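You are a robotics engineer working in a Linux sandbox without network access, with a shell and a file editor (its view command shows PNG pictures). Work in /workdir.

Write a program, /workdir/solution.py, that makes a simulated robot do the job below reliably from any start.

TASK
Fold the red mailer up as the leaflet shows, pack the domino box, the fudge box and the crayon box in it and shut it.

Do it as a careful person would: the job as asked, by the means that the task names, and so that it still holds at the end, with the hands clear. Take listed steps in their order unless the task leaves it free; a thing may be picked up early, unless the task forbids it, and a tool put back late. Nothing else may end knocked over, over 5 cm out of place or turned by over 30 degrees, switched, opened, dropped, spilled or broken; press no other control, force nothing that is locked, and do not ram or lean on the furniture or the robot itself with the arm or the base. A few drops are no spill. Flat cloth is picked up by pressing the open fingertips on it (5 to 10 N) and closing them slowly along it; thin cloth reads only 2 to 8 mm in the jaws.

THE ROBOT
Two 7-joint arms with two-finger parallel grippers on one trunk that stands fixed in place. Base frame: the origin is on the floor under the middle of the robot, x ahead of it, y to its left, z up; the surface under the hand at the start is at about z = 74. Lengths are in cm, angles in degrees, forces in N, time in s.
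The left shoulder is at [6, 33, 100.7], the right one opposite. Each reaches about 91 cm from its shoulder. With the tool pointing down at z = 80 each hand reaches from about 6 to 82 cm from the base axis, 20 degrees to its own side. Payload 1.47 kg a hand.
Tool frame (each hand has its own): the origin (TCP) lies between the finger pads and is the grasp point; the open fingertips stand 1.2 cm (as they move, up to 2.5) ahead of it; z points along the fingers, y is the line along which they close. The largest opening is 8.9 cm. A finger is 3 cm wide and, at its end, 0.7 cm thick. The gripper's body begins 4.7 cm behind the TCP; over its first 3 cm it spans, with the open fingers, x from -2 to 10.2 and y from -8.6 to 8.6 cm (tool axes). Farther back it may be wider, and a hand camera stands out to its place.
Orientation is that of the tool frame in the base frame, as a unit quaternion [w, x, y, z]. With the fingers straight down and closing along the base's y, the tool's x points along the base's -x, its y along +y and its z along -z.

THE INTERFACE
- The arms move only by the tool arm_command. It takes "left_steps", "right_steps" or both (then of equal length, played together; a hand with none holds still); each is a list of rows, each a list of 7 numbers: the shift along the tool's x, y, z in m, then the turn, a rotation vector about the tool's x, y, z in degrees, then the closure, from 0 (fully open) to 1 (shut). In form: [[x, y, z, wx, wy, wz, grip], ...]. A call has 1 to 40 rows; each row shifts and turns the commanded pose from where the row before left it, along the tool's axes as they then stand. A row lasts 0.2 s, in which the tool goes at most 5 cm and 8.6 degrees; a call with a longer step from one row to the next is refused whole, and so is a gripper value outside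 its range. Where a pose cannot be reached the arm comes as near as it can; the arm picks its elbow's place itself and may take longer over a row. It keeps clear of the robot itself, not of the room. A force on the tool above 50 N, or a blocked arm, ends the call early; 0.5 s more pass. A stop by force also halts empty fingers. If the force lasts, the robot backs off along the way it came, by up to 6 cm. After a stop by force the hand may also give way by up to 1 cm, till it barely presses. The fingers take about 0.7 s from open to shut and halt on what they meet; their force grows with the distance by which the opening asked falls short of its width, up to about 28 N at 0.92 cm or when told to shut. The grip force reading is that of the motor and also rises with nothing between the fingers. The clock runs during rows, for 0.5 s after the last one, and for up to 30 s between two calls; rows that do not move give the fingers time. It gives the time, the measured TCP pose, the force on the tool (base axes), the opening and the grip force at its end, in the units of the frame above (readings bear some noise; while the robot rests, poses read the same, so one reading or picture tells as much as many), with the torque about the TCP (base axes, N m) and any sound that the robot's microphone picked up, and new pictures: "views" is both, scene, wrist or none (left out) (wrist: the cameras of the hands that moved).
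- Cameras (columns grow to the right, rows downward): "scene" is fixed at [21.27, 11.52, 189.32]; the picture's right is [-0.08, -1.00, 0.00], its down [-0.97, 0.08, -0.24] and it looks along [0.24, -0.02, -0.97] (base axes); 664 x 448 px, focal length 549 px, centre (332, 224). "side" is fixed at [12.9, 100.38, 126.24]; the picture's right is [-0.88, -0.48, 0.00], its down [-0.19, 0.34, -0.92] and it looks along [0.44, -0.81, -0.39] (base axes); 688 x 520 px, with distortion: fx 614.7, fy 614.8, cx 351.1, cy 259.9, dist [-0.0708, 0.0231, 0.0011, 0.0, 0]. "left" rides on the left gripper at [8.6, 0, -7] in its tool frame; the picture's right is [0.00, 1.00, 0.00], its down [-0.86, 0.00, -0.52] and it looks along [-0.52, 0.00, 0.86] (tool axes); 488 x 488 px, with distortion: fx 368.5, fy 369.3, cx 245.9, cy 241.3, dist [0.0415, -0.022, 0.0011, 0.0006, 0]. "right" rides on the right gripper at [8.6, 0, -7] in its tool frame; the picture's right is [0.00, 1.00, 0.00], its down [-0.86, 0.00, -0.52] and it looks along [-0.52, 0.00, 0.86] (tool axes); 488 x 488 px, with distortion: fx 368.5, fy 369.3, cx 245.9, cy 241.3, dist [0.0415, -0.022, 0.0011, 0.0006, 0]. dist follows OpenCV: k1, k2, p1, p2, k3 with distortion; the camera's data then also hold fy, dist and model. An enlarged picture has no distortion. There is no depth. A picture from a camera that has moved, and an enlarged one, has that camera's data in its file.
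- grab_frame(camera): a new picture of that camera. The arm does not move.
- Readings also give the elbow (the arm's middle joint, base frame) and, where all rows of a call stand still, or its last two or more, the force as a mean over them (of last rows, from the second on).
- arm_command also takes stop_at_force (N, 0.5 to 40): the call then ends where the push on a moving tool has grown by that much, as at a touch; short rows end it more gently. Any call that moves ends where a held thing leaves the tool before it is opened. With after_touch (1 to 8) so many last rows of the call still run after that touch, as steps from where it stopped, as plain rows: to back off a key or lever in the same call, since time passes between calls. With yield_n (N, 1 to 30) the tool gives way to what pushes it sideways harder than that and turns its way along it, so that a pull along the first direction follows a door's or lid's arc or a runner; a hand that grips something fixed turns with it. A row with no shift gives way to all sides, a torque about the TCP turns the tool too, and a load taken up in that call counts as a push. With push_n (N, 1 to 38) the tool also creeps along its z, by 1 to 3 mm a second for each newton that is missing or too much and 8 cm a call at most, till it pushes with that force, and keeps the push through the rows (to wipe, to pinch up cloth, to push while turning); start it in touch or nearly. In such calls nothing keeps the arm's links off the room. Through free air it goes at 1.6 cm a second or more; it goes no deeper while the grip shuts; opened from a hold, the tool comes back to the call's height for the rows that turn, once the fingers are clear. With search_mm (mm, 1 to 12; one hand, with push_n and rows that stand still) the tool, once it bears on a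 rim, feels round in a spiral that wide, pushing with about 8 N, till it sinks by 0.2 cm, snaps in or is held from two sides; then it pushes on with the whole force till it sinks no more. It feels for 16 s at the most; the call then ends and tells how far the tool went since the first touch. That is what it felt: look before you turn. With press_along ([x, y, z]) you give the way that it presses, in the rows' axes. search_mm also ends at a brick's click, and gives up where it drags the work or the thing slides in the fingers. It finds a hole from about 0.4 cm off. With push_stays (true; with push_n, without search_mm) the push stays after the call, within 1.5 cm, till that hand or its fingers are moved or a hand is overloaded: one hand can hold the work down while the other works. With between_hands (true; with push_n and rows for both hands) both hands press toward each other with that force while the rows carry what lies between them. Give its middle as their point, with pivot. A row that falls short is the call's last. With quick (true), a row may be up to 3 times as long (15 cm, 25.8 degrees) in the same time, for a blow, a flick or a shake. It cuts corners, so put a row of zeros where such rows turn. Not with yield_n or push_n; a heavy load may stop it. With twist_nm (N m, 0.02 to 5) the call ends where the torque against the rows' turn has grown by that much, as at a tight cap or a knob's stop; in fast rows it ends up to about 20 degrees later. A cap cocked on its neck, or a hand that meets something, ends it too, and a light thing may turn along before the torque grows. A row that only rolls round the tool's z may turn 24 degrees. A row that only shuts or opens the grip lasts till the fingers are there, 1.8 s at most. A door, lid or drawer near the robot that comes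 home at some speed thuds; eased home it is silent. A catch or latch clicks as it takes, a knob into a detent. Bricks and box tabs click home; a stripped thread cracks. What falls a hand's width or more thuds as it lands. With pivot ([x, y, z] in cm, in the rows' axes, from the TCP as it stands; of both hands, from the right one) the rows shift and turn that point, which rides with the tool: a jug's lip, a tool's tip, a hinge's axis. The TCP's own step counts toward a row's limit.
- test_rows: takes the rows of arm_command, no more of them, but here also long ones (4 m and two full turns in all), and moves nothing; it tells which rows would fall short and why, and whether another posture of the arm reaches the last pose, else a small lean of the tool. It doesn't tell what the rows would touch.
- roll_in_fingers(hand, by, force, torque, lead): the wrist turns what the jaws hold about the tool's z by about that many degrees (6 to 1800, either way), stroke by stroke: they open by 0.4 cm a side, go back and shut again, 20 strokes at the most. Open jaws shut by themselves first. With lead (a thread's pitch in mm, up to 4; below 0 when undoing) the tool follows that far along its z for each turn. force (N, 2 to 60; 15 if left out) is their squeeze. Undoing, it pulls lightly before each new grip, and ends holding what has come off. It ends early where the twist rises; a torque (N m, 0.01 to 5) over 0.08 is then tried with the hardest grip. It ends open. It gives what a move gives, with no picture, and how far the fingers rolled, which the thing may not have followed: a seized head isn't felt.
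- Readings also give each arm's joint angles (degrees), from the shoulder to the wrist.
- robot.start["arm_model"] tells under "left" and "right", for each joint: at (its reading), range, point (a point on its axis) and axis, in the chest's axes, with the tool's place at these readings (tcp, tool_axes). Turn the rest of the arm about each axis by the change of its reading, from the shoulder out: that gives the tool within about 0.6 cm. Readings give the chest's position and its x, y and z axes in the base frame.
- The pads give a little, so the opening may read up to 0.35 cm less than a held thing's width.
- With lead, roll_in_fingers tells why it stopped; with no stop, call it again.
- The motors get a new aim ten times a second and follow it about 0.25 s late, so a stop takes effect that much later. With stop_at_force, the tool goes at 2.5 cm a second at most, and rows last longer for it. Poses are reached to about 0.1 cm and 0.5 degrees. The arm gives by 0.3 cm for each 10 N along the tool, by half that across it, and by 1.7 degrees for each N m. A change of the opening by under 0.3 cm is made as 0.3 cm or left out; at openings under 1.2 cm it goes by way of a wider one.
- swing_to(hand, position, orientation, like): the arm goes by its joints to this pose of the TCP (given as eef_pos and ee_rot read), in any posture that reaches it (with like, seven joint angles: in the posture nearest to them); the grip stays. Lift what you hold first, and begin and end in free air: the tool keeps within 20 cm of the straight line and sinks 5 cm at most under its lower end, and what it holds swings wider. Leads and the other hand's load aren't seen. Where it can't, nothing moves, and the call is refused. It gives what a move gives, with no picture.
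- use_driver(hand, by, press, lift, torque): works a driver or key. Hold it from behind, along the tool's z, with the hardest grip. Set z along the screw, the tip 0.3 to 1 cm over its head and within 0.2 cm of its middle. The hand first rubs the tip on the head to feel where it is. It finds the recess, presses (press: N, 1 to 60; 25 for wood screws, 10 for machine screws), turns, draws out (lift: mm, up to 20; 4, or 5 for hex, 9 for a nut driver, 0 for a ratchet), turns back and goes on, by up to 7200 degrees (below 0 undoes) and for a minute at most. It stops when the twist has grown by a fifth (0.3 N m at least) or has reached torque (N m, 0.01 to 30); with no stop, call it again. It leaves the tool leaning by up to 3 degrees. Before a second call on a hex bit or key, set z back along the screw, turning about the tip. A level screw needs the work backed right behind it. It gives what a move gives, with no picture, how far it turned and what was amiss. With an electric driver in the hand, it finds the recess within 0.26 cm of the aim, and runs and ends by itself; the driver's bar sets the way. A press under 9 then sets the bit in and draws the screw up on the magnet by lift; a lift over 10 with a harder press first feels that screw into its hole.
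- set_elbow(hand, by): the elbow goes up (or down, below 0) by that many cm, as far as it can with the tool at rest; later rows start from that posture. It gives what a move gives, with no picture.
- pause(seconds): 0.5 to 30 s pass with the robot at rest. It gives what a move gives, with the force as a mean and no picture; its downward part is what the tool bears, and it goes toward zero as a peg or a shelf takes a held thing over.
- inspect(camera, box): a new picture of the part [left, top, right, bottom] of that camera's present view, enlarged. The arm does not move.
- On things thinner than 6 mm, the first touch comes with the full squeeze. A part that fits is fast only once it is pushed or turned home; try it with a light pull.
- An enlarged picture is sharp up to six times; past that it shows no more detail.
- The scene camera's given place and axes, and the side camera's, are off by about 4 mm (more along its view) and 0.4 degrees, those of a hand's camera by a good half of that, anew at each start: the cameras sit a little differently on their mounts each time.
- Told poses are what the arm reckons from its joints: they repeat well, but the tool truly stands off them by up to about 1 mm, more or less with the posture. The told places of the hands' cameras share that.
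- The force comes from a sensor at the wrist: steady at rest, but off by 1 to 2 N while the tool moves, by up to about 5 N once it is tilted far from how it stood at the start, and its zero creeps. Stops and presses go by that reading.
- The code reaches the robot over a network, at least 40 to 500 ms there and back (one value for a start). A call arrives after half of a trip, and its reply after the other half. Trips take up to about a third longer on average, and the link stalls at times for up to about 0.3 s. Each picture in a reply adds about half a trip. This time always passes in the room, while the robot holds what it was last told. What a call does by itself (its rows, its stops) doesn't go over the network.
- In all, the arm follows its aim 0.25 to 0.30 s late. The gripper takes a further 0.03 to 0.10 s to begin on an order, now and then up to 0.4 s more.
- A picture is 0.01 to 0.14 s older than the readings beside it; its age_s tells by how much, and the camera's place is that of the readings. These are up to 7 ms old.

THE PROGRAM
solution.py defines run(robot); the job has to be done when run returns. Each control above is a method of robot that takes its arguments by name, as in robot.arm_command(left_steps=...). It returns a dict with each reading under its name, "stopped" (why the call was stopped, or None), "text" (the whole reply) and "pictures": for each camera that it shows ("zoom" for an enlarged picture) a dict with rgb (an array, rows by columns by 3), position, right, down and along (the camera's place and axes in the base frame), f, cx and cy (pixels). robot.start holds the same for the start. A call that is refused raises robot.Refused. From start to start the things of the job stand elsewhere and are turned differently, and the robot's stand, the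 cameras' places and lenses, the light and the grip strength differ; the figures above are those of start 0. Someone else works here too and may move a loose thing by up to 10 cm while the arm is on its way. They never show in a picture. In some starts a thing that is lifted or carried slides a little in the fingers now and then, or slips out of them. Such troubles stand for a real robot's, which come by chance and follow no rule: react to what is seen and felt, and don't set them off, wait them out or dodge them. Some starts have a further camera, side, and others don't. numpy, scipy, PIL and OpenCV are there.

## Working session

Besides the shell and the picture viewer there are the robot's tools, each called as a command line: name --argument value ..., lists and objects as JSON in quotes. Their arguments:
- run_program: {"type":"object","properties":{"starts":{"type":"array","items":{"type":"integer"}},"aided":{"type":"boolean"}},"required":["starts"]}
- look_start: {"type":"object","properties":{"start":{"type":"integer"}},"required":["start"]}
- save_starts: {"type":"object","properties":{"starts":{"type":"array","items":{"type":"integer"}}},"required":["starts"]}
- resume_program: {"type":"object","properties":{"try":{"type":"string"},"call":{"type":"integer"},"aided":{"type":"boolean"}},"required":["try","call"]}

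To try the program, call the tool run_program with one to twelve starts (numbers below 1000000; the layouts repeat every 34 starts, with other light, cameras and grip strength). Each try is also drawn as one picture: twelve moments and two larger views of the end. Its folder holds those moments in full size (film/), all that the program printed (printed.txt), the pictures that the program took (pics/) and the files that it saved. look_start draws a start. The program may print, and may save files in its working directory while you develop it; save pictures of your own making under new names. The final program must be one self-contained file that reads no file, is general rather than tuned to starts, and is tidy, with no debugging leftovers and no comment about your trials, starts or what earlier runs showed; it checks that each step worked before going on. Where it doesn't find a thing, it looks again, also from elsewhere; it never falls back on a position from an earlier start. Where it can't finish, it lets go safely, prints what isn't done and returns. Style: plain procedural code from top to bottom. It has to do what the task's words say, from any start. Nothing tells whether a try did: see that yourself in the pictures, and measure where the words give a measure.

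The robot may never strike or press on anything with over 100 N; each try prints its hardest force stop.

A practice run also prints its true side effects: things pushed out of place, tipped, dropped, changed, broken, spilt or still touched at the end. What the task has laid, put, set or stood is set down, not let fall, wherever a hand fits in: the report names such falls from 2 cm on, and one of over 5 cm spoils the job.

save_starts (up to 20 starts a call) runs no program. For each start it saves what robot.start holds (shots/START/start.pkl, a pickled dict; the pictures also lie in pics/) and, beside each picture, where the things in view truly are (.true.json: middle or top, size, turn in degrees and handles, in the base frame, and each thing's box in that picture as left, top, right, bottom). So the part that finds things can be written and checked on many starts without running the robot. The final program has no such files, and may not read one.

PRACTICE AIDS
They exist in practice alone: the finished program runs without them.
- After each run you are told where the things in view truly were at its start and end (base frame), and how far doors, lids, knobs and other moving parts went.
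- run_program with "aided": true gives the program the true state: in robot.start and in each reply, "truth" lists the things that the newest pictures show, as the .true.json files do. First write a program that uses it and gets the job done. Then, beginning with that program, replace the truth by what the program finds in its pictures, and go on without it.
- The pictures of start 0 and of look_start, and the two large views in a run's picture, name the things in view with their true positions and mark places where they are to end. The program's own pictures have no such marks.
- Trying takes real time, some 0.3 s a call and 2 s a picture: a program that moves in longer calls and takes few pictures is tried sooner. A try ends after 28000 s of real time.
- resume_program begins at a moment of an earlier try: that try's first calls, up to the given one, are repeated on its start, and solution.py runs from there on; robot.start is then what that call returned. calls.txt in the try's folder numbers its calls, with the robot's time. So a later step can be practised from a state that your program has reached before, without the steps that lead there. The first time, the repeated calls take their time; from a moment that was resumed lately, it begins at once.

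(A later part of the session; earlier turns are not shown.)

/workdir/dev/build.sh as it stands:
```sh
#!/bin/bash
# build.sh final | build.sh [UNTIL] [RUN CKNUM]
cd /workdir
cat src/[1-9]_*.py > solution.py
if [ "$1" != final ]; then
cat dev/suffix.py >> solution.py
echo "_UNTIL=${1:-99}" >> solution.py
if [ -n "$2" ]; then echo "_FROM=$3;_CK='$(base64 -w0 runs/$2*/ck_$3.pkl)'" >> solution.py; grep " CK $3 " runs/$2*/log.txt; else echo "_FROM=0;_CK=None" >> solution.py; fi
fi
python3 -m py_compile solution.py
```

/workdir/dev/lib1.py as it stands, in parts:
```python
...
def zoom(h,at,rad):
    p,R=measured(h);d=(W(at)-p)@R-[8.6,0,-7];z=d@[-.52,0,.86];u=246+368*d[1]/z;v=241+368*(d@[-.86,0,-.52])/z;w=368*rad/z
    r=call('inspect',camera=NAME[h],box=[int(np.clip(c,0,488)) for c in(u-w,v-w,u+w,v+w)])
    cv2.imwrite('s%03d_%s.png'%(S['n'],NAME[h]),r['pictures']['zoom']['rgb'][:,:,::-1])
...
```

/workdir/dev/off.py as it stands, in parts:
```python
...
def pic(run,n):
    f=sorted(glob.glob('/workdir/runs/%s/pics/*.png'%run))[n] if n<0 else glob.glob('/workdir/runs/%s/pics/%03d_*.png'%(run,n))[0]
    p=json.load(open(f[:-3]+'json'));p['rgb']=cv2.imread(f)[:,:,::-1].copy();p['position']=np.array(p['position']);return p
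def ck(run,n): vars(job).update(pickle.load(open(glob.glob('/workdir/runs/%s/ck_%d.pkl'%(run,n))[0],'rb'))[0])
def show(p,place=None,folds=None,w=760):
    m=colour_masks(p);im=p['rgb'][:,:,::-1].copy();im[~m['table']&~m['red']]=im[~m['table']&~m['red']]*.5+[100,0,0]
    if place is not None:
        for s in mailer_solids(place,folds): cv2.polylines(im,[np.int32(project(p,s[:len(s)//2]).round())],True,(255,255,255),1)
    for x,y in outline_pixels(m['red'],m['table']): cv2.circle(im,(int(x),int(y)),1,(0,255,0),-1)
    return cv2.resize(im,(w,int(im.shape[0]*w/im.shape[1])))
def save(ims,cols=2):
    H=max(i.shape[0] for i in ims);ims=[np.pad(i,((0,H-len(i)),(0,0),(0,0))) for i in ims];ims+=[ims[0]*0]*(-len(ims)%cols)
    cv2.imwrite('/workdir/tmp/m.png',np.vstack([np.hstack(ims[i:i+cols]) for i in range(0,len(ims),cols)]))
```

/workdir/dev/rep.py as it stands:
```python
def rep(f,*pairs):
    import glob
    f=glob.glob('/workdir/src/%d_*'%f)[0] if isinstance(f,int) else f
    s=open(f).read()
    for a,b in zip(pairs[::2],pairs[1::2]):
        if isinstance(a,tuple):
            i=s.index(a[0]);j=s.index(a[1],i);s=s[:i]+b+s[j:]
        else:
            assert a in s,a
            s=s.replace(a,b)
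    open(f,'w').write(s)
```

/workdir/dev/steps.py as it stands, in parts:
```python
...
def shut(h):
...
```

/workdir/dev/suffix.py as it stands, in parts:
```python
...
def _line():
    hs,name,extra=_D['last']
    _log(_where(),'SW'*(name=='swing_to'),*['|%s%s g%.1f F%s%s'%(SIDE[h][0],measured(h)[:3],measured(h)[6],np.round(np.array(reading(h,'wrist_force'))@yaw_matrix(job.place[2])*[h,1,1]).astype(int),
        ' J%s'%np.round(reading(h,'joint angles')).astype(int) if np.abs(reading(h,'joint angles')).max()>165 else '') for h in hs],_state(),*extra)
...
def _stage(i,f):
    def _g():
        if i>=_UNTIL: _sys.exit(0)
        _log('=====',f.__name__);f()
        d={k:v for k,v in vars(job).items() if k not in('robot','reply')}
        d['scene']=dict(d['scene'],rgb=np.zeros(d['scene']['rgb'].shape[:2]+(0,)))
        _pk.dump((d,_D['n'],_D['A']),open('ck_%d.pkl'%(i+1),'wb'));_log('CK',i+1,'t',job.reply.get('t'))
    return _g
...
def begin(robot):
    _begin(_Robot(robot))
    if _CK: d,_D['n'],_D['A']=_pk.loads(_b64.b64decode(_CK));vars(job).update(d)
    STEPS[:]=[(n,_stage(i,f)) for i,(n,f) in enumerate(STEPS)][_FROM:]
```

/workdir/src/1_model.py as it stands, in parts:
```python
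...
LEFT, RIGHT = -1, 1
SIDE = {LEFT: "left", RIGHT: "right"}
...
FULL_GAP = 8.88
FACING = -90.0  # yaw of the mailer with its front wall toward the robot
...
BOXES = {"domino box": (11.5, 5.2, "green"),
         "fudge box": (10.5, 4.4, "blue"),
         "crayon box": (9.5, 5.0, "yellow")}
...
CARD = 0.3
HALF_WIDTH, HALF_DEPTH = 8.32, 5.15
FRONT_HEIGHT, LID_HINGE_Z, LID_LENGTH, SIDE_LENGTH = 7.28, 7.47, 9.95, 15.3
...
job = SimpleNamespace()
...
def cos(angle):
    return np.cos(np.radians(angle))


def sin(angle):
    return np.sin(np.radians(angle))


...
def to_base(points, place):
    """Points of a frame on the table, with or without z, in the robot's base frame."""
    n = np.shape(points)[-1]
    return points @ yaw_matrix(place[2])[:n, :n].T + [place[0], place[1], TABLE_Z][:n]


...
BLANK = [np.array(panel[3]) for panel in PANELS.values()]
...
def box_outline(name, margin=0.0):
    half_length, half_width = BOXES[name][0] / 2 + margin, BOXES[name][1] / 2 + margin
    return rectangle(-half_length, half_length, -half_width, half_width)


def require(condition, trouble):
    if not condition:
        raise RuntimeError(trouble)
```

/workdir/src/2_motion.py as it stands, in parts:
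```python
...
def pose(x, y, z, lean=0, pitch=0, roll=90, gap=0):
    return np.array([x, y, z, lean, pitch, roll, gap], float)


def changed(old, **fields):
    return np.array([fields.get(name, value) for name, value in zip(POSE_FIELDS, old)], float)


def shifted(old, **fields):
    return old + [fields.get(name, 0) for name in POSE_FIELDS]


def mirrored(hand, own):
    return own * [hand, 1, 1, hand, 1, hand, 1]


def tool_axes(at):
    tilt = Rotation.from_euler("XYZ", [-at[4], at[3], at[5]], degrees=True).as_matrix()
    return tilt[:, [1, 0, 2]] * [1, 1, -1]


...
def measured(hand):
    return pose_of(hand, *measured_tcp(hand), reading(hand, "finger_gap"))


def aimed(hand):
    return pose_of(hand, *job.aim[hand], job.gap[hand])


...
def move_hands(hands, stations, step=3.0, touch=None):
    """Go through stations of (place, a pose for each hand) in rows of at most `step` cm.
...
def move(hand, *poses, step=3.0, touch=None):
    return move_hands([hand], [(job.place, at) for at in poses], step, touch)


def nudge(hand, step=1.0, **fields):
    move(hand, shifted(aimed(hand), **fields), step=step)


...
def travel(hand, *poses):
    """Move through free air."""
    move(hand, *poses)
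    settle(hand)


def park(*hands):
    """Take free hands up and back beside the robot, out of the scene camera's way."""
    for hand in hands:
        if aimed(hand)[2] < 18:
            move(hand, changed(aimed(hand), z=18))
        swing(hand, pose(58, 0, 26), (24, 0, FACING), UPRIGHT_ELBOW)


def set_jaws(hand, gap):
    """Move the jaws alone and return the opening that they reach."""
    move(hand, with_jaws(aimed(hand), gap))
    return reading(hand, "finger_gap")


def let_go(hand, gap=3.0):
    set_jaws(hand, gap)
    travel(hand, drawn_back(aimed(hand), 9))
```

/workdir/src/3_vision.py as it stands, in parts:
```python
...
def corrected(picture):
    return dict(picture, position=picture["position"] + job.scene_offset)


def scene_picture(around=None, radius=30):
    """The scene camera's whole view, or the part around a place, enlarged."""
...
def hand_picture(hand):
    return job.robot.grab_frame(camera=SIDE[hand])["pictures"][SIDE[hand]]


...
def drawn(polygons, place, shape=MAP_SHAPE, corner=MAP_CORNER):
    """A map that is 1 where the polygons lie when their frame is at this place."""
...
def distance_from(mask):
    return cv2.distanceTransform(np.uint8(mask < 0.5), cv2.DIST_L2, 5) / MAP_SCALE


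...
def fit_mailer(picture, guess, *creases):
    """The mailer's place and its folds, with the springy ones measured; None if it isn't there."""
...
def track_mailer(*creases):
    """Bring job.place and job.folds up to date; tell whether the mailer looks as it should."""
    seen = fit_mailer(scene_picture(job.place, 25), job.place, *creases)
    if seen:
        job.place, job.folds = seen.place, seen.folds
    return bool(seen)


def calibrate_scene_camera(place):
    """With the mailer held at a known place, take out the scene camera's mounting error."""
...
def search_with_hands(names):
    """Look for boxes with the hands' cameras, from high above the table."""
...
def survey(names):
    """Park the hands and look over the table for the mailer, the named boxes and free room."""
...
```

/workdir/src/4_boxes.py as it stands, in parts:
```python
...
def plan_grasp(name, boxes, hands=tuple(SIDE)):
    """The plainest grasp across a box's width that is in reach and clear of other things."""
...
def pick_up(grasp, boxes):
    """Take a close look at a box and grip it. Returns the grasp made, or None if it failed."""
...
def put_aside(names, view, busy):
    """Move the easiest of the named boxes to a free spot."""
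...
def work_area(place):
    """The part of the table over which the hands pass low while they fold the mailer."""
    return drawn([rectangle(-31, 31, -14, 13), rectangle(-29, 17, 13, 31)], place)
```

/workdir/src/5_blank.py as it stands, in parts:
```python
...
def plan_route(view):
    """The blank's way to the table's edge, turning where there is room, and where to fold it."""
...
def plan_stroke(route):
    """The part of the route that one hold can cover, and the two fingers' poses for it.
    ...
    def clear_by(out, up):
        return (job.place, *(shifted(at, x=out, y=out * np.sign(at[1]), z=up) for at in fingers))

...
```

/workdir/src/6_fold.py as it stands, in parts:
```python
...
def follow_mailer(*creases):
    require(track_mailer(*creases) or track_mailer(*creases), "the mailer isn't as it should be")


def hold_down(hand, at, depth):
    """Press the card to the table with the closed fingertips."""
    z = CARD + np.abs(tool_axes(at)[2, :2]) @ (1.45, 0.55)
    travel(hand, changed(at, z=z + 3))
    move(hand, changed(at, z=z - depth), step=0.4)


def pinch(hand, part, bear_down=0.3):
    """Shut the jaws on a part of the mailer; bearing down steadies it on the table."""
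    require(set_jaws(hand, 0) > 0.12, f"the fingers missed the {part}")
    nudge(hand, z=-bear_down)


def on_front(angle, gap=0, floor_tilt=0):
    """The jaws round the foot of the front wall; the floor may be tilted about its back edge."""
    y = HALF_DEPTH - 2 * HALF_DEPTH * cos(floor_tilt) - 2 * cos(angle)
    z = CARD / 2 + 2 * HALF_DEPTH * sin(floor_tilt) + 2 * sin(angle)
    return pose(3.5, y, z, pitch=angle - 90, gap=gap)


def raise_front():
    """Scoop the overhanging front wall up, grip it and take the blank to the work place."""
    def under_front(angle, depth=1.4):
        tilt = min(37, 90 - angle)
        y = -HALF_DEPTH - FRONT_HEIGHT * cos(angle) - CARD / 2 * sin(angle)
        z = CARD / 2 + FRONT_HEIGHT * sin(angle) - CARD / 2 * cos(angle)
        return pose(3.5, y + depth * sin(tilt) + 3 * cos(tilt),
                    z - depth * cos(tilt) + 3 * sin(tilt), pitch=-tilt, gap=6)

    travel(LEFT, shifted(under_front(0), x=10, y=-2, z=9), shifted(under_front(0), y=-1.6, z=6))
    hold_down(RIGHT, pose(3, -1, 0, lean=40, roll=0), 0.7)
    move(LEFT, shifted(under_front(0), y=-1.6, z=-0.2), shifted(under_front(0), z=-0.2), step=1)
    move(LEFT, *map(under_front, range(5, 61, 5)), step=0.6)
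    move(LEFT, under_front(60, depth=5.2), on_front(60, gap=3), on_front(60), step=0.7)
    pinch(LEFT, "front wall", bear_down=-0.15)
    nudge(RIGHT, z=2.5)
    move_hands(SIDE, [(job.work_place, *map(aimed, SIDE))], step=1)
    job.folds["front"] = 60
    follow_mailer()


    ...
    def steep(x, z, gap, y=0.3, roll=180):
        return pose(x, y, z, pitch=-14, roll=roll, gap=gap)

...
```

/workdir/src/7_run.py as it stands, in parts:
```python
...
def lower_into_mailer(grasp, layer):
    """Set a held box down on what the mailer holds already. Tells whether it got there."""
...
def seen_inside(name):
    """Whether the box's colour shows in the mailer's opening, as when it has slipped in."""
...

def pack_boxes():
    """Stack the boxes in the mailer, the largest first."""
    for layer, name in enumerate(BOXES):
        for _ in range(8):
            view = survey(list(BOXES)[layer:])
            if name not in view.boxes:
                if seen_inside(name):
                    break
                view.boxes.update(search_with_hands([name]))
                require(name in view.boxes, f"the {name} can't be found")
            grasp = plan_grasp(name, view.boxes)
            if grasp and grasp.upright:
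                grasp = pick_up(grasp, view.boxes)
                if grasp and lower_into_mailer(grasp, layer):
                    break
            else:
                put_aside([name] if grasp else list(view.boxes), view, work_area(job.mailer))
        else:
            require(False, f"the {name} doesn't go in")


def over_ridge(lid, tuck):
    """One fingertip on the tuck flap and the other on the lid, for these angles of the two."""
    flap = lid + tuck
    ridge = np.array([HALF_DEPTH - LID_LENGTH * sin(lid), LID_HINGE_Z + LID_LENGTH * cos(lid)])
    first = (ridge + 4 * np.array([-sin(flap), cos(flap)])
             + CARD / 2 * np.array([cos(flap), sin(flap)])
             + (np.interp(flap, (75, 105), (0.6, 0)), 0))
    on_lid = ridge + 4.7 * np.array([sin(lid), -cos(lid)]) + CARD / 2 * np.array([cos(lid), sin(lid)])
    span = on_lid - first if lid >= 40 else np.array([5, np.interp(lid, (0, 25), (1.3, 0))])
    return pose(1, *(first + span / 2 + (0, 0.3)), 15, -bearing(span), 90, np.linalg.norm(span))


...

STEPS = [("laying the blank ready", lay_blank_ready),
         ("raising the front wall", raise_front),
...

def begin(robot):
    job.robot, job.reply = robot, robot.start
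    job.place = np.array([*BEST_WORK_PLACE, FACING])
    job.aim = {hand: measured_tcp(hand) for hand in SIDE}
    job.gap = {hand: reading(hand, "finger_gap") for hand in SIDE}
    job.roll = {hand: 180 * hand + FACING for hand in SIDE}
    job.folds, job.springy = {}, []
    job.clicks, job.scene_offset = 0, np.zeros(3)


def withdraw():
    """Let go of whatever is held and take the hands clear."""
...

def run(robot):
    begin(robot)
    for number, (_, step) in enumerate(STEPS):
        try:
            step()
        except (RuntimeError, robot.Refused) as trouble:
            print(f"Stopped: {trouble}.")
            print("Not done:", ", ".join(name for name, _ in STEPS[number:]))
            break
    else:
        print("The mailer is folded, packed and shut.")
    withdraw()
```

```bash
cd /workdir; python3 dev/sum.py 49.1 52-57 | cut -c1-130; python3 dev/sum.py 49.17 66-73| cut -c1-130;  python3 dev/sum.py 49.24 114-123| cut -c1-130; for s in 18 21 24 29; do grep "slide_blank:8\(14\|16\|17\|18\)" runs/049_start$s/log.txt | sed 's/  */ /g;s/\S*>slide_blank//;s/g0.0 //g' | cut -c1-110; done
```

```text
## 049_start1 Stopped: stopped in row 3 (right hand): the force on the tool passed its limit at 50 N (th
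52 fit [37.6 5.2 -85.9] len157 sh0.98 err[0.42, -0.74] 0.1
52 fit [49.3 -40.5 89.] len29 sh0.89
52 fit [58.9 -40.5 90.2] len21 sh0.96
52 fit [49.7 39.8 2.7] len13 sh0.43
52 boxes d[49.3 -40.5 89.]err[-0.7 -0.6 -1.] c[58.9 -40.5 90.2]err[-0.6 -0.6 0.2] f[49.7 39.8 2.7]err[-0.3 -0.2 2.7]
52 route edge 23.9 [37.6 5.2 -85.9 37.5 5.1 -85.9 37.5 5.5 -90. 33.9 0. -90.] work [47. 0. -90.]
53 slide_blank:810 |l[15.4 8.9 5.8] g0.0 F[0 0 0] M[-0.4 0.7] -0
54 slide_blank:810 |r[15.4 -9. 5.9] g0.0 F[0 0 0] M[-0.4 0.7] 0
55 fit [37.6 5.2 -85.9] len135 sh0.98 err[0.42, -0.74] -0.0
56 slide_blank:814 |l[15.4 8.9 -0.] g0.0 F[0 -2 4] |r[15.4 -9. -0.] g0.0 F[2 -3 8] M[-0.4 0.7] 0
57 FAIL stopped in row 3 (right hand): the force on the tool passed its limit at 50 N (the readings are from after the stop); the 
57 slide_blank:816 |l[15.1 8.7 -0.] g0.0 F[0 -1 1] |r[15.1 -8.7 -0.] g0.0 F[0 0 1] M[-0.4 0.7] 0 stopped in row 3 (right hand): th
## 049_start17 Stopped: stopped in row 21 (left hand): the force on the tool passed its limit at 50 N (th
69 fit [45. 6.3 -216.6] len109 sh0.97 err[-0.22, 0.03] 0.4
69 fit [50.1 -45.2 3.4] len16 sh0.62
69 fit [50.3 40.1 89.5] len16 sh0.55
69 fit [49.6 -34.6 4.3] len27 sh0.83
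69 boxes c[50.1 -45.2 3.4]err[0.1 -0.2 3.4] f[50.3 40.1 89.5]err[0.3 -0.2 -0.5] d[49.6 -34.6 4.3]err[0.3 -0.3 0.3]
69 route edge 30.0 [45. 6.3 -216.6 46. 6.5 -216.6 38. 2.5 -90. 40. 0. -90.] work [47. 0. -90.]
70 slide_blank:810 |l[15.3 8.9 5.8] g0.0 F[0 0 -1] M[-0.2 0.] -0
71 slide_blank:810 |r[15.4 -8.9 5.9] g0.0 F[0 0 0] M[-0.2 0.] -0
72 fit [45. 6.3 -216.6] len74 sh0.97 err[-0.26, 0.02] 0.1
73 FAIL stopped in row 21 (left hand): the force on the tool passed its limit at 50 N (the readings are from after the stop); the 
73 slide_blank:814 |l[15.4 8.9 -0.] g0.0 F[0 0 0] |r[15.4 -8.9 0.1] g0.0 F[0 -1 0] M[-0.2 0.] -0 stopped in row 21 (left hand): th
## 049_start24 Stopped: stopped in row 4 (left hand): the force on the tool passed its limit at 57 N (the
114 fold_ears:944 |l[13.1 2. 4.] g0.0 F[0 0 0] M[0.1 0.2] -1 lbe93
115 fold_ears:945 |l[20.1 -0. 10.] g0.0 F[0 0 0] M[0.1 0.2] -1 L-1
115 CK 4 t 329.4
115 ===== close_left_side
116 close_left_s:1048 |l[38.1 -2. 18.1] g0.0 F[0 0 0] J[-25 -25 6 149 28 51 -166] M[0.1 0.2] -1
117 start_side_c:990 |r[1.5 0.6 13.4] g0.3 F[0 0 1] M[-2.5 0.1] -1 t44 lbe90
118 start_side_c:991 |r[8.1 0.7 2.5] g0.3 F[-1 1 3] M[0.1 0.3] -1
119 fit [46.5 0.7 -87.2 15.8] len79 sh0.87 err[-0.0, -0.19] 0.8
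119 fit [46.5 0.7 -87.2 15.8] len79 sh0.87 err[-0.0, -0.19] 0.8
119 fit [46.5 0.7 -87.2 15.8] len79 sh0.87 err[-0.0, -0.19] 0.8
120 close_side:1014 |l[27.1 0.3 2.4] g0.0 F[0 0 0]
121 close_side:1015 |l[13.3 0.9 12.9] g4.4 F[32 3 15] M[1.7 0.3] -2 t5 rfe96 rbe96 rO5 lO50 lT14 lI22
122 close_side:1016 |l[6.7 0.3 9.] g5.6 F[4 -7 24] rfe90 rbe90 rO0 lO80 lT7 lI10 lW-3
123 FAIL stopped in row 4 (left hand): the force on the tool passed its limit at 57 N (the readings are from after the stop); the 
123 close_side:1019 |l[6.5 0.3 9.2] g6.7 F[1 0 1] M[0.1 0.2] -0 lO78 lI12 stopped in row 4 (left hand): the force on the tool pass
40 :814 |l[15.4 -8.9 -0. ] F[-1 0 3] |r[15.4 8.9 -0. ] F[ 2 -1 6] M[ 0.7 -0.8] -0 t0 
41 :816 |l[13.5 -7. -0. ] F[ 3 -5 6] |r[13.5 7.1 -0. ] F[4 4 7] M[ 0. -0.5] -1 t0 
42 :817 |l[13.5 -6.9 -0. ] F[ 0 -2 3] |r[13.2 7.1 -0. ] F[-2 4 8] M[-0.2 0.1] 1 t0 
43 :818 |l[13.4 -6.8 -0. ] F[ 3 -2 2] |r[13.2 6.9 -0. ] F[0 4 7] 
55 :814 |l[15.4 8.9 -0. ] F[1 0 3] |r[15.5 -8.9 -0. ] F[-1 0 3] M[-1.2 -0.2] -0 t0 
56 :816 |l[13.4 6.9 -0. ] F[3 2 4] |r[13.5 -6.9 -0. ] F[ 2 -2 3] M[ 0. -0.4] 1 t0 
58 :817 |l[13.5 6.8 0. ] F[2 1 3] |r[13.3 -6.7 -0. ] F[-2 1 4] 
59 :818 |l[13.4 6.7 0. ] F[4 3 2] |r[13.4 -6.7 -0. ] F[ 0 -2 4] 
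37 :814 |l[15.4 -8.9 0.5] F[0 0 0] |r[15.4 8.9 0.1] F[0 0 0] M[-0.7 0.2] -0 t0 stopped in row 21 (left hand): 
48 :814 |l[15.4 -9. 0.2] F[-1 0 2] |r[15.4 8.9 -0. ] F[0 1 2] M[-0.7 0.2] -0 t0 
49 :816 |l[13.5 -7. 0.1] F[ 1 -1 2] |r[13.4 6.9 0. ] F[1 1 3] 
51 :817 |l[13.6 -6.8 0.1] F[5 0 8] |r[13.3 6.9 -0. ] F[-2 1 2] M[-0.2 0. ] 0 t0 
52 :818 |l[13.5 -6.8 0.1] F[ 5 -2 7] |r[13.3 6.7 -0. ] F[1 2 2] 
40 :814 |l[15.3 8.9 0. ] F[ 2 -2 5] |r[15.4 -8.8 -0. ] F[ 0 -2 4] M[-0.5 0.5] -1 t0 
41 :816 |l[13.5 7. -0. ] F[3 2 6] |r[13.5 -6.9 -0. ] F[ 3 -3 6] M[-0. 0.2] 0 t0 
42 :817 |l[13.6 7. 0. ] F[4 3 5] |r[13.2 -6.8 -0. ] F[-3 1 7] M[-0.2 0.3] 0 t0 
43 :818 |l[13.5 6.9 0. ] F[5 4 3] |r[13.3 -6.8 -0. ] F[ 1 -1 7] M[-0.1 0.2] 0 t0 
40 :814 |l[15.4 -9. -0. ] F[-1 0 4] |r[15.4 8.9 0. ] F[ 2 -2 6] M[-0.5 -0.7] -1 t0 
41 :816 |l[13.5 -7.1 -0. ] F[ 2 -3 6] |r[13.5 6.9 -0. ] F[3 3 6] M[-0.1 -0.3] -0 t0 
42 :817 |l[13.4 -7. 0. ] F[ 5 -1 8] |r[13.2 6.9 0. ] F[-4 0 6] 
43 :818 |l[13.3 -7. -0. ] F[ 5 -1 7] |r[13.3 6.9 -0. ] F[-1 3 5] 
```

```bash
cd /workdir; python3 dev/sum.py 49.24 100-113| cut -c1-130; ls runs/049_start24/film; cat > tmp/t2.py <<'EOF'
exec(open('dev/off.py').read())
R='049_start24';fs=sorted(glob.glob('runs/%s/film/*.png'%R))
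save([cv2.resize(pic(R,-1)['rgb'][:,:,::-1],(664,448)),cv2.resize(cv2.imread(fs[-1]),(664,448))])
EOF
python3 tmp/t2.py
```

```text
## 049_start24 Stopped: stopped in row 4 (left hand): the force on the tool passed its limit at 57 N (the
100 let_go:332 |l[8.7 -5.3 11.5] g3.0 F[0 0 0] M[0.2 0.2] -1
101 let_go:332 SW |l[8.5 -5.3 11.1] g3.0 F[0 0 0] M[0.2 0.2] -1
102 stand_walls:969 |l[3.5 22.7 10.4] g0.0 F[0 0 0] M[0.2 0.2] -0
103 stand_walls:970 |l[3.5 6.1 20.1] g0.0 F[0 0 0] M[0.2 0.2] -0 B92
104 pinch:864 |r[8. 0.6 2.7] g0.3 F[1 -2 7] rbe91
105 pinch:865 |r[8. 0.6 2.7] g0.3 F[1 -1 6]
106 stand_walls:972 |l[18. 10.7 19.5] g0.0 F[0 0 0] M[0.1 0.2] -0 F89
107 stand_walls:973 |l[22. 0.1 16.] g0.0 F[0 0 0]
108 fit [46.4 0.8 -87.3 103.3] len82 sh0.93 err[-0.06, -0.17] 0.7
108 fit [46.4 0.8 -87.3 81.4] len81 sh0.92 err[-0.06, -0.18] 0.7
108 fit [46.4 0.8 -87.3 103.5] len82 sh0.93 err[-0.06, -0.17] 0.7
109 fold_ears:934 |l[12.8 -7.7 4.] g0.0 F[0 0 0] M[0.1 0.2] -1 F91 rfe90
110 fold_ears:935 |l[5.6 -3.5 4.1] g0.0 F[2 3 0] M[0.1 -0.2] 1 lfe172
111 fold_ears:936 |l[12. -2. 4.] g0.0 F[0 0 0] M[0.2 0.2] -1 lfe92
112 fold_ears:942 |l[16.9 8.6 4.] g0.0 F[0 0 0] M[0.2 0.2] -1
113 fold_ears:943 |l[4.8 3.8 3.] g0.0 F[1 -2 0] M[0.2 0.4] -1 lbe172
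00_0s.png
01_19s.png
02_38s.png
03_65s.png
04_85s.png
05_107s.png
06_137s.png
07_170s.png
08_218s.png
09_259s.png
10_328s.png
11_368s.png
```

View /workdir/tmp/m.png

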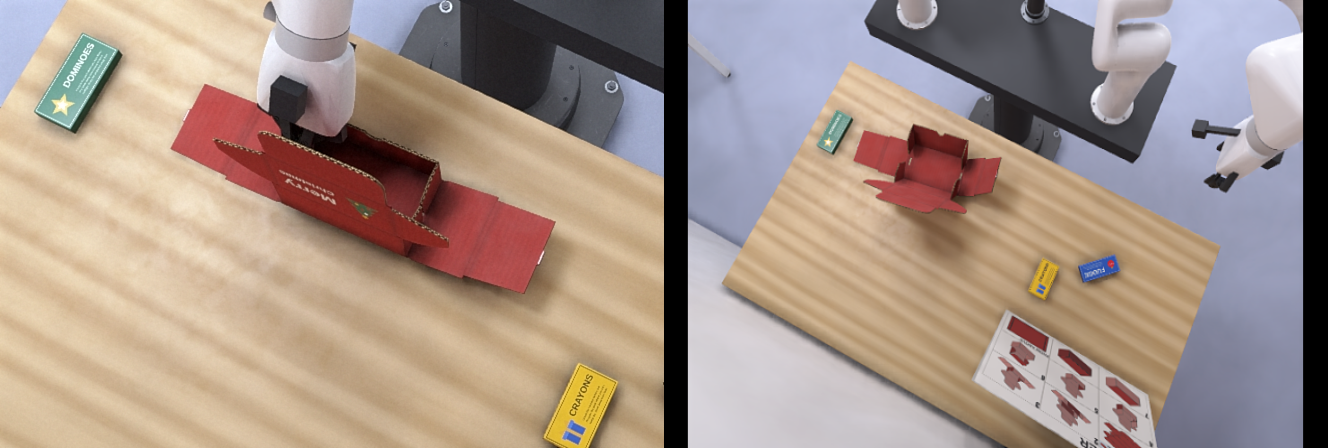

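```bash
cd /workdir; python3 dev/sum.py 49.18 155-156| cut -c1-130; cat > tmp/t2.py <<'EOF'
exec(open('dev/off.py').read())
R='049_start18';ck(R,5);a=show(corrected(pic(R,-1)),job.place,job.folds,700)
R='049_start29';ck(R,5);ns=[int(f.split('/')[-1][:3]) for f in sorted(glob.glob('runs/%s/pics/*zoom.png'%R))];print(ns)
n=[k for k in ns if k>150][0:6]
for k in n:
    s=fit_mailer(corrected(pic(R,k)),job.place);print(k,s and (s.place,s.share))
save([a,show(corrected(pic(R,n[0])),job.place,job.folds,700)])
EOF
python3 tmp/t2.py
```

```text
## 049_start18 Stopped: the mailer isn't as it should be. Not done: closing the right wall, folding the l
155 fit [47.7 0.7 -88.] len31 sh0.51 err[0.18, -0.33] 1.7
156 fit [47.7 0.8 -87.9] len33 sh0.54 err[0.07, -0.33] 1.7
156 FAIL the mailer isn't as it should be
[4, 24, 44, 48, 55, 76, 86, 101, 108, 118, 135, 149, 166, 182, 200, 211, 218, 241, 245, 258, 266, 276, 284, 294, 302, 312, 313]
166 (array([ 46.59,   0.47, -86.02]), np.float64(0.6729559748427673))
182 None
200 None
211 (array([ 48.13,   0.83, -84.76]), np.float64(0.6190476190476191))
218 (array([ 47.72,   0.99, -85.28]), np.float64(0.8294117647058824))
241 None
```

View /workdir/tmp/m.png

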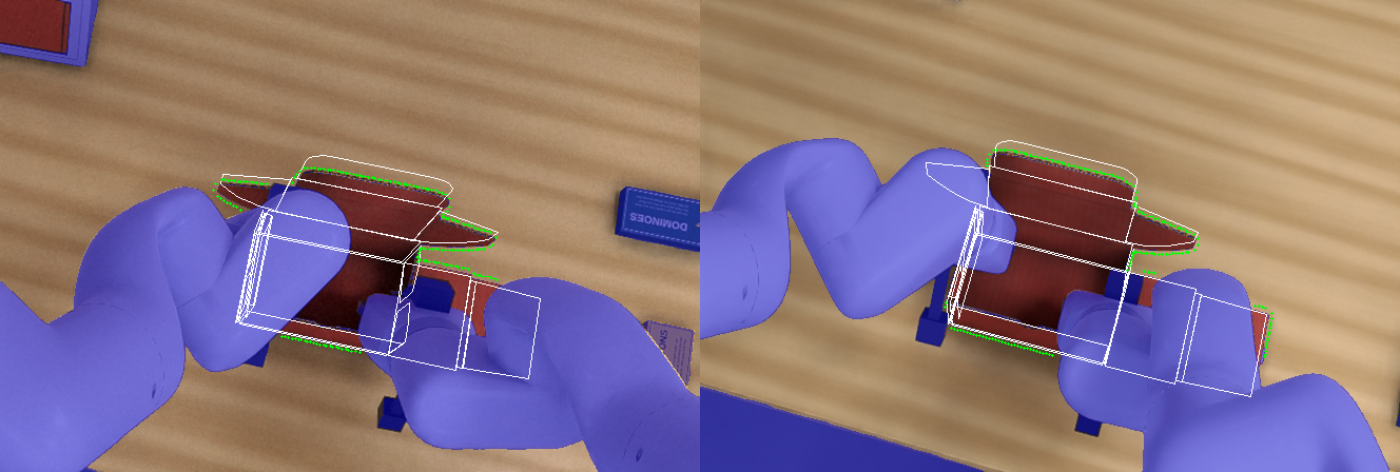

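```bash
cd /workdir; ls runs/049_start29/pics | head -4; cat > tmp/e.py <<'EOF'
import sys; sys.path.insert(0,'dev')
from rep import rep
rep(3,('def fit_mailer','    def folds_of'),'''def fit_mailer(picture, guess, *creases):
    """The mailer's place and its folds, with the springy ones measured; None if it isn't there."""
    creases = {**job.springy, **dict.fromkeys(creases, LOOSE)}

''',
'np.array([5, 5, 20] + [35] * len(creases))','np.array([5, 5, 20, *creases.values()])',
'itertools.product(np.eye(len(start))[3:], (-10, 10))','itertools.product(np.diag(leeway)[3:], (-0.3, 0.3))')
rep(1,'CARD = 0.3\n','CARD = 0.3\nLOOSE, HELD = 35, 5  # how far a crease may stand off the angle that is expected\n')
rep(6,'job.springy = ["back"]','job.springy = {"back": LOOSE}',
'job.folds["back"], job.springy = 89, []','job.folds["back"], job.springy = 89, {"back": HELD}',
'''    job.folds.update(lid=-42, tuck=52)
    job.springy = ["lid", "tuck"]''','''    job.folds.update(front=89.5, back=89.5, lid=-41, tuck=51)
    job.springy = {"lid": LOOSE, "tuck": LOOSE}''',
'range(44, 93, 2)','range(44, 89, 2)',
'''def close_right_side():
    follow_mailer()
''','''def close_right_side():
''',
'    follow_mailer(outer)\n','    track_mailer(outer)\n    require(job.folds[outer] > 9, f"the {SIDE[hand]} flap stays flat")\n',
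'''lean=45, gap=5))
    follow_mailer()
''','''lean=45, gap=5))
    track_mailer()
''')
rep(7,'job.folds, job.springy = {}, []','job.folds, job.springy = {}, {}')
rep(5,'-0.1 - 0.6 * sin(lean)','0.09 - 0.5 * sin(lean)',
('    arrived = False\n','        centre = np.mean'),
'''    arrived = False
    if seen and np.all(np.abs(seen.place - route[0]) < (0.7, 0.7, 3)):
        move_hands(SIDE, [clear_by(2.3, 0.7)], step=1.5)
        fingers = [shifted(at, z=aimed(hand)[2] - measured(hand)[2])
                   for hand, at in zip(SIDE, fingers)]
        move_hands(SIDE, [clear_by(2.3, 0)], step=0.1)
        move_hands(SIDE, [clear_by(0, 0)], step=0.4)
        move_hands(SIDE, [(place, *fingers) for place in stroke], step=0.9)
        move_hands(SIDE, [clear_by(-0.1, 0)])
''',
'clear_by(2, 6)','clear_by(2.3, 6)','shifted(at, x=2, y=2 * diagonal * hand, z=6)','shifted(at, x=2.3, y=2.3 * diagonal * hand, z=6)')
EOF
python3 tmp/e.py; sed -i 's/measured(h)\[:3\],measured/measured(h)[:3] if measured(h)[2]>.45 else measured(h)[:3].round(2).tolist(),measured/' dev/suffix.py; sed -n '/^def slide_blank/,$p' src/5_blank.py
```

```text
000_left.json
000_left.png
000_right.json
000_right.png
def slide_blank(route):
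    """Push the blank along the route with two fingers. Tells whether it got to the end."""
    stroke, fingers = plan_stroke(route)

    def clear_by(out, up):
        return (job.place, *(shifted(at, x=out, y=out * np.sign(at[1]), z=up) for at in fingers))

    job.place = stroke[0]
    for hand, at in zip(SIDE, clear_by(2.3, 6)[1:]):
        travel(hand, at)
    seen = fit_mailer(scene_picture(route[0]), route[0])
    arrived = False
    if seen and np.all(np.abs(seen.place - route[0]) < (0.7, 0.7, 3)):
        move_hands(SIDE, [clear_by(2.3, 0.7)], step=1.5)
        fingers = [shifted(at, z=aimed(hand)[2] - measured(hand)[2])
                   for hand, at in zip(SIDE, fingers)]
        move_hands(SIDE, [clear_by(2.3, 0)], step=0.1)
        move_hands(SIDE, [clear_by(0, 0)], step=0.4)
        move_hands(SIDE, [(place, *fingers) for place in stroke], step=0.9)
        move_hands(SIDE, [clear_by(-0.1, 0)])
        centre = np.mean([mirrored(hand, measured(hand))[:2] for hand in SIDE], axis=0)
        caged = np.append(to_base(centre, job.place), job.place[2])
        offset = job.scene_offset
        if len(stroke) == len(route) and calibrate_scene_camera(caged):
            edge_shift = [job.scene_offset[0] - offset[0], 0, 0]
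            move_hands(SIDE, [(job.place + edge_shift, *fingers)], step=0.4)
            arrived = True
        move_hands(SIDE, [clear_by(1, 0.1)], step=0.5)
    move_hands(SIDE, [clear_by(2.3, 6)])
    return arrived


def lay_blank_ready():
    """Make room, then bring the flat blank to the table's edge with its front wall overhanging."""
    for _ in range(14):
        view = survey(list(BOXES))
        view.boxes.update(search_with_hands([name for name in BOXES if name not in view.boxes]))
        route, job.work_place = plan_route(view)
        swept = distance_from(sum(drawn(BLANK, place) for place in route)) < 2
        busy = np.float32(swept) + work_area(job.work_place)
        in_the_way = [name for name, place in view.boxes.items()
                      if (drawn([box_outline(name)], place) * busy).any()]
        if in_the_way:
            put_aside(in_the_way, view, busy)
        elif slide_blank(route):
            return
    require(False, "the blank doesn't get to the table's edge")
```

```bash
cd /workdir; cat > tmp/e.py <<'EOF'
import sys; sys.path.insert(0,'dev')
from rep import rep
s=open('src/5_blank.py').read()
s=s[:s.index('def slide_blank')]+'''def is_still_at(place):
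    seen = fit_mailer(scene_picture(place), place)
    return seen and np.all(np.abs(seen.place - place) < (0.7, 0.7, 3))


def slide_blank(route):
    """Push the blank along the route with two fingers. Tells whether it got to the end."""
    stroke, fingers = plan_stroke(route)
    trim = np.zeros(2)

    def cage(place, out=0.0, up=0.0):
        return (place, *(shifted(at, x=out, y=out * np.sign(at[1]), z=up + extra)
                         for at, extra in zip(fingers, trim)))

    def too_high_by():
        return np.array([measured(hand)[2] - at[2] for hand, at in zip(SIDE, fingers)])

    job.place = stroke[0]
    for hand, at in zip(SIDE, cage(job.place, 2.3, 6)[1:]):
        travel(hand, at)
    if not is_still_at(route[0]):
        return False
    move_hands(SIDE, [cage(job.place, 2.3, 0.7)], step=1.5)
    trim -= too_high_by() - 0.7
    move_hands(SIDE, [cage(job.place, 2.3)], step=0.1)
    if too_high_by().max() > 0.16 or not is_still_at(route[0]):
        return False
    move_hands(SIDE, [cage(job.place)], step=0.4)
    for stretch in np.array_split(stroke, 5):
        trim -= too_high_by().clip(-0.1, 0.1)  # the fingertips skim the table without rubbing
        move_hands(SIDE, [cage(place) for place in stretch], step=0.9)
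    move_hands(SIDE, [cage(job.place, -0.1)])
    centre = np.mean([mirrored(hand, measured(hand))[:2] for hand in SIDE], axis=0)
    old_offset = job.scene_offset
    arrived = (len(stroke) == len(route)
               and calibrate_scene_camera(np.append(to_base(centre, job.place), FACING)))
    edge_shift = (job.scene_offset - old_offset) * [1, 0, 0]
    move_hands(SIDE, [cage(job.place + edge_shift), cage(job.place + edge_shift, 1, 0.1)], step=0.4)
    move_hands(SIDE, [cage(job.place, 2.3, 6)])
    return arrived


def under_front(angle, depth=1.4):
    """Open jaws with the front wall's edge, raised to this angle, lying on the lower finger."""
    tilt = min(37, 90 - angle)
    y = -HALF_DEPTH - FRONT_HEIGHT * cos(angle) - CARD / 2 * sin(angle)
    z = CARD / 2 + FRONT_HEIGHT * sin(angle) - CARD / 2 * cos(angle)
    return pose(3.5, y + depth * sin(tilt) + 3 * cos(tilt),
                z - depth * cos(tilt) + 3 * sin(tilt), pitch=-tilt, gap=6)


def lay_blank_ready():
    """Make room, then pin the flat blank at the table's edge with its front wall overhanging."""
    for _ in range(14):
        view = survey(list(BOXES))
        view.boxes.update(search_with_hands([name for name in BOXES if name not in view.boxes]))
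        route, job.work_place = plan_route(view)
        swept = distance_from(sum(drawn(BLANK, place) for place in route)) < 2
        busy = np.float32(swept) + work_area(job.work_place)
        in_the_way = [name for name, place in view.boxes.items()
                      if (drawn([box_outline(name)], place) * busy).any()]
        if in_the_way:
            put_aside(in_the_way, view, busy)
        elif slide_blank(route):
            travel(LEFT, shifted(under_front(0), x=10, y=-2, z=9),
                   shifted(under_front(0), y=-1.6, z=6))
            hold_down(RIGHT, pose(3, -1, 0, lean=40, roll=0), 0.7)
            if is_still_at(job.place):
                return
    raise RuntimeError("the blank doesn't get to the table's edge")


'''
open('src/5_blank.py','w').write(s)
rep(6,('    def under_front','    move(LEFT, shifted(under_front(0), y=-1.6, z=-0.2)'),'',
('def hold_down','def on_front'),'')
rep(2,'def let_go(','''def pinch(hand, part, bear_down=0.3):
    """Shut the jaws on a part of the mailer; bearing down steadies it on the table."""
    require(set_jaws(hand, 0) > 0.12, f"the fingers missed the {part}")
    nudge(hand, z=-bear_down)


def hold_down(hand, at, depth):
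    """Press the card to the table with the closed fingertips."""
    z = CARD + np.abs(tool_axes(at)[2, :2]) @ (1.45, 0.55)
    travel(hand, changed(at, z=z + 3))
    move(hand, changed(at, z=z - depth), step=0.4)


def let_go(''')
rep(7,('def pack_boxes','def over_ridge'),
'''def pack_box(name):
    """Put one box in the mailer. One that can't be taken from straight above is moved first."""
    layer = list(BOXES).index(name)
    for _ in range(7):
        view = survey(list(BOXES)[layer:])
        if name not in view.boxes:
            if seen_inside(name):
                return
            view.boxes.update(search_with_hands([name]))
            require(name in view.boxes, f"the {name} can't be found")
        grasp = plan_grasp(name, view.boxes)
        if grasp and grasp.upright:
            grasp = pick_up(grasp, view.boxes)
            if grasp and lower_into_mailer(grasp, layer):
                return
        else:
            put_aside([name] if grasp else list(view.boxes), view, work_area(job.mailer))
    raise RuntimeError(f"the {name} doesn't go in")


''',
('STEPS = [','def begin'),
'''# What is done, by which function, and how often it may be tried.
STEPS = [("laying the blank ready", lay_blank_ready, 3),
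         ("raising the front wall", raise_front, 1),
         ("raising the back wall", raise_back, 1),
         ("folding the ears in", stand_walls, 1),
         ("closing the left wall", close_left_side, 1),
         ("closing the right wall", close_right_side, 1),
         ("folding the lid's wings", fold_wings, 1),
         ("folding the tuck flap", crease_tuck, 1),
         *((f"packing the {name}", partial(pack_box, name), 2) for name in BOXES),
         ("shutting the lid", shut_lid, 1)]


''')
s=open('src/7_run.py').read()
s=s[:s.index('def run(')]+'''def attempt(name, step):
    try:
        step()
    except (RuntimeError, job.robot.Refused) as trouble:
        print(f"Trouble while {name}: {trouble}.")
        withdraw()
        return False
    return True


def run(robot):
    begin(robot)
    for number, (name, step, tries) in enumerate(STEPS):
        if not any(attempt(name, step) for _ in range(tries)):
            print("Not done:", ", ".join(left[0] for left in STEPS[number:]))
            return
    withdraw()
    print("The mailer is folded, packed and shut.")
'''
open('src/7_run.py','w').write(s)
rep(1,'import re\n','import re\nfrom functools import partial\n')
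rep('dev/suffix.py',"[(n,_stage(i,f)) for i,(n,f) in enumerate(STEPS)]","[(n,_stage(i,f),k) for i,(n,f,k) in enumerate(STEPS)]","f.__name__);f()","getattr(f,'__name__','pack'));f()")
EOF
python3 tmp/e.py; cat > tmp/t.py <<'EOF'
exec(open('dev/off.py').read())
R='049_start29'
for c,k,ex in ((4,149,['left outer']),(5,182,['right outer']),(6,200,[]),(6,211,[]),(6,218,[])):
    ck(R,c);job.springy={'back':5}
    for e in ex: job.folds[e]=18
    if k>205: job.folds['right wing']=90
    s=fit_mailer(corrected(pic(R,k)),job.place,*ex);print(k,s and (s.place,round(s.share,2),round(s.folds['back'],1),[round(s.folds[e]) for e in ex]))
EOF
python3 tmp/t.py; python3 dev/sum.py 49.29 119-185 | grep fit | awk '!s[$1]++'
```

```text
149 (array([ 47.73,   0.69, -88.44]), np.float64(1.0), np.float64(92.0), [17])
182 (array([ 48.19,   0.69, -85.08]), np.float64(0.98), np.float64(91.6), [13])
200 (array([ 48.3 ,   0.68, -84.86]), np.float64(1.0), np.float64(91.5), [])
211 (array([ 48.22,   0.87, -85.54]), np.float64(0.97), np.float64(90.4), [])
218 (array([ 48.2 ,   1.02, -84.4 ]), np.float64(1.0), np.float64(90.3), [])
120 fit [47.6 0.7 -88.7 17.5] len76 sh0.73 err[-0.18, -0.1] 0.3
136 fit [46.6 0.5 -86.] len36 sh0.67 err[0.02, -1.01] 3.3
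150 fit [47.9 0.6 -84.4 15.4] len74 sh0.74 err[-0.08, -0.22] 1.6
167 fit [47.9 0.6 -84.5] len45 sh0.64 err[-0.0, -0.3] 1.5
177 fit [48.2 0.8 -84.5] len63 sh0.82 err[-0.18, -0.03] 1.0
183 fit [47.7 1. -85.3] len50 sh0.88 err[-0.33, -0.45] -0.3
```

```bash
cd /workdir; cat > tmp/e.py <<'EOF'
import sys; sys.path.insert(0,'dev')
from rep import rep
rep(6,('        return steep(HALF_WIDTH + 15','    def inner_finger_at'),
'''        z = max(min(2.4, 15 * sin(job.folds[outer]) - 1.8), 15 * sin(angle) - 2.35)
        return steep(HALF_WIDTH + 15 * cos(angle) + half, z, gap, roll=roll)

''')
rep(7,('    stages = [(-50','# What is done'),
'''    lid = min(job.folds["lid"], 45) - 9
    path = [over_ridge(angle, np.interp(angle, np.maximum((-50, -20, 0, 25, 40), lid),
                                        (52, 60, 72, 95, 116)))
            for angle in np.linspace(lid - 1, 60, 30)]
    travel(RIGHT, changed(path[0], x=22, z=24), changed(path[0], x=16), path[0])
    move(RIGHT, *path, step=0.6)
    move(RIGHT, *map(pressing, (66, 75, 85, 90, 92)), step=0.3)
    nudge(RIGHT, step=0.5, z=6)
    nudge(LEFT, z=5)
    park(LEFT)
    travel(RIGHT, pose(16, 0, 12, lean=65, gap=FULL_GAP))
    job.folds.update(lid=90, tuck=90)
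    seen = fit_mailer(hand_picture(RIGHT), job.place)
    if not seen or seen.folds["lid"] < 80:
        job.folds.update(lid=35, tuck=55)
        raise RuntimeError("the lid has sprung open again")


''','shut_lid, 1)','shut_lid, 2)')
EOF
python3 tmp/e.py; dev/build.sh 99
```

```text
(no output)
```

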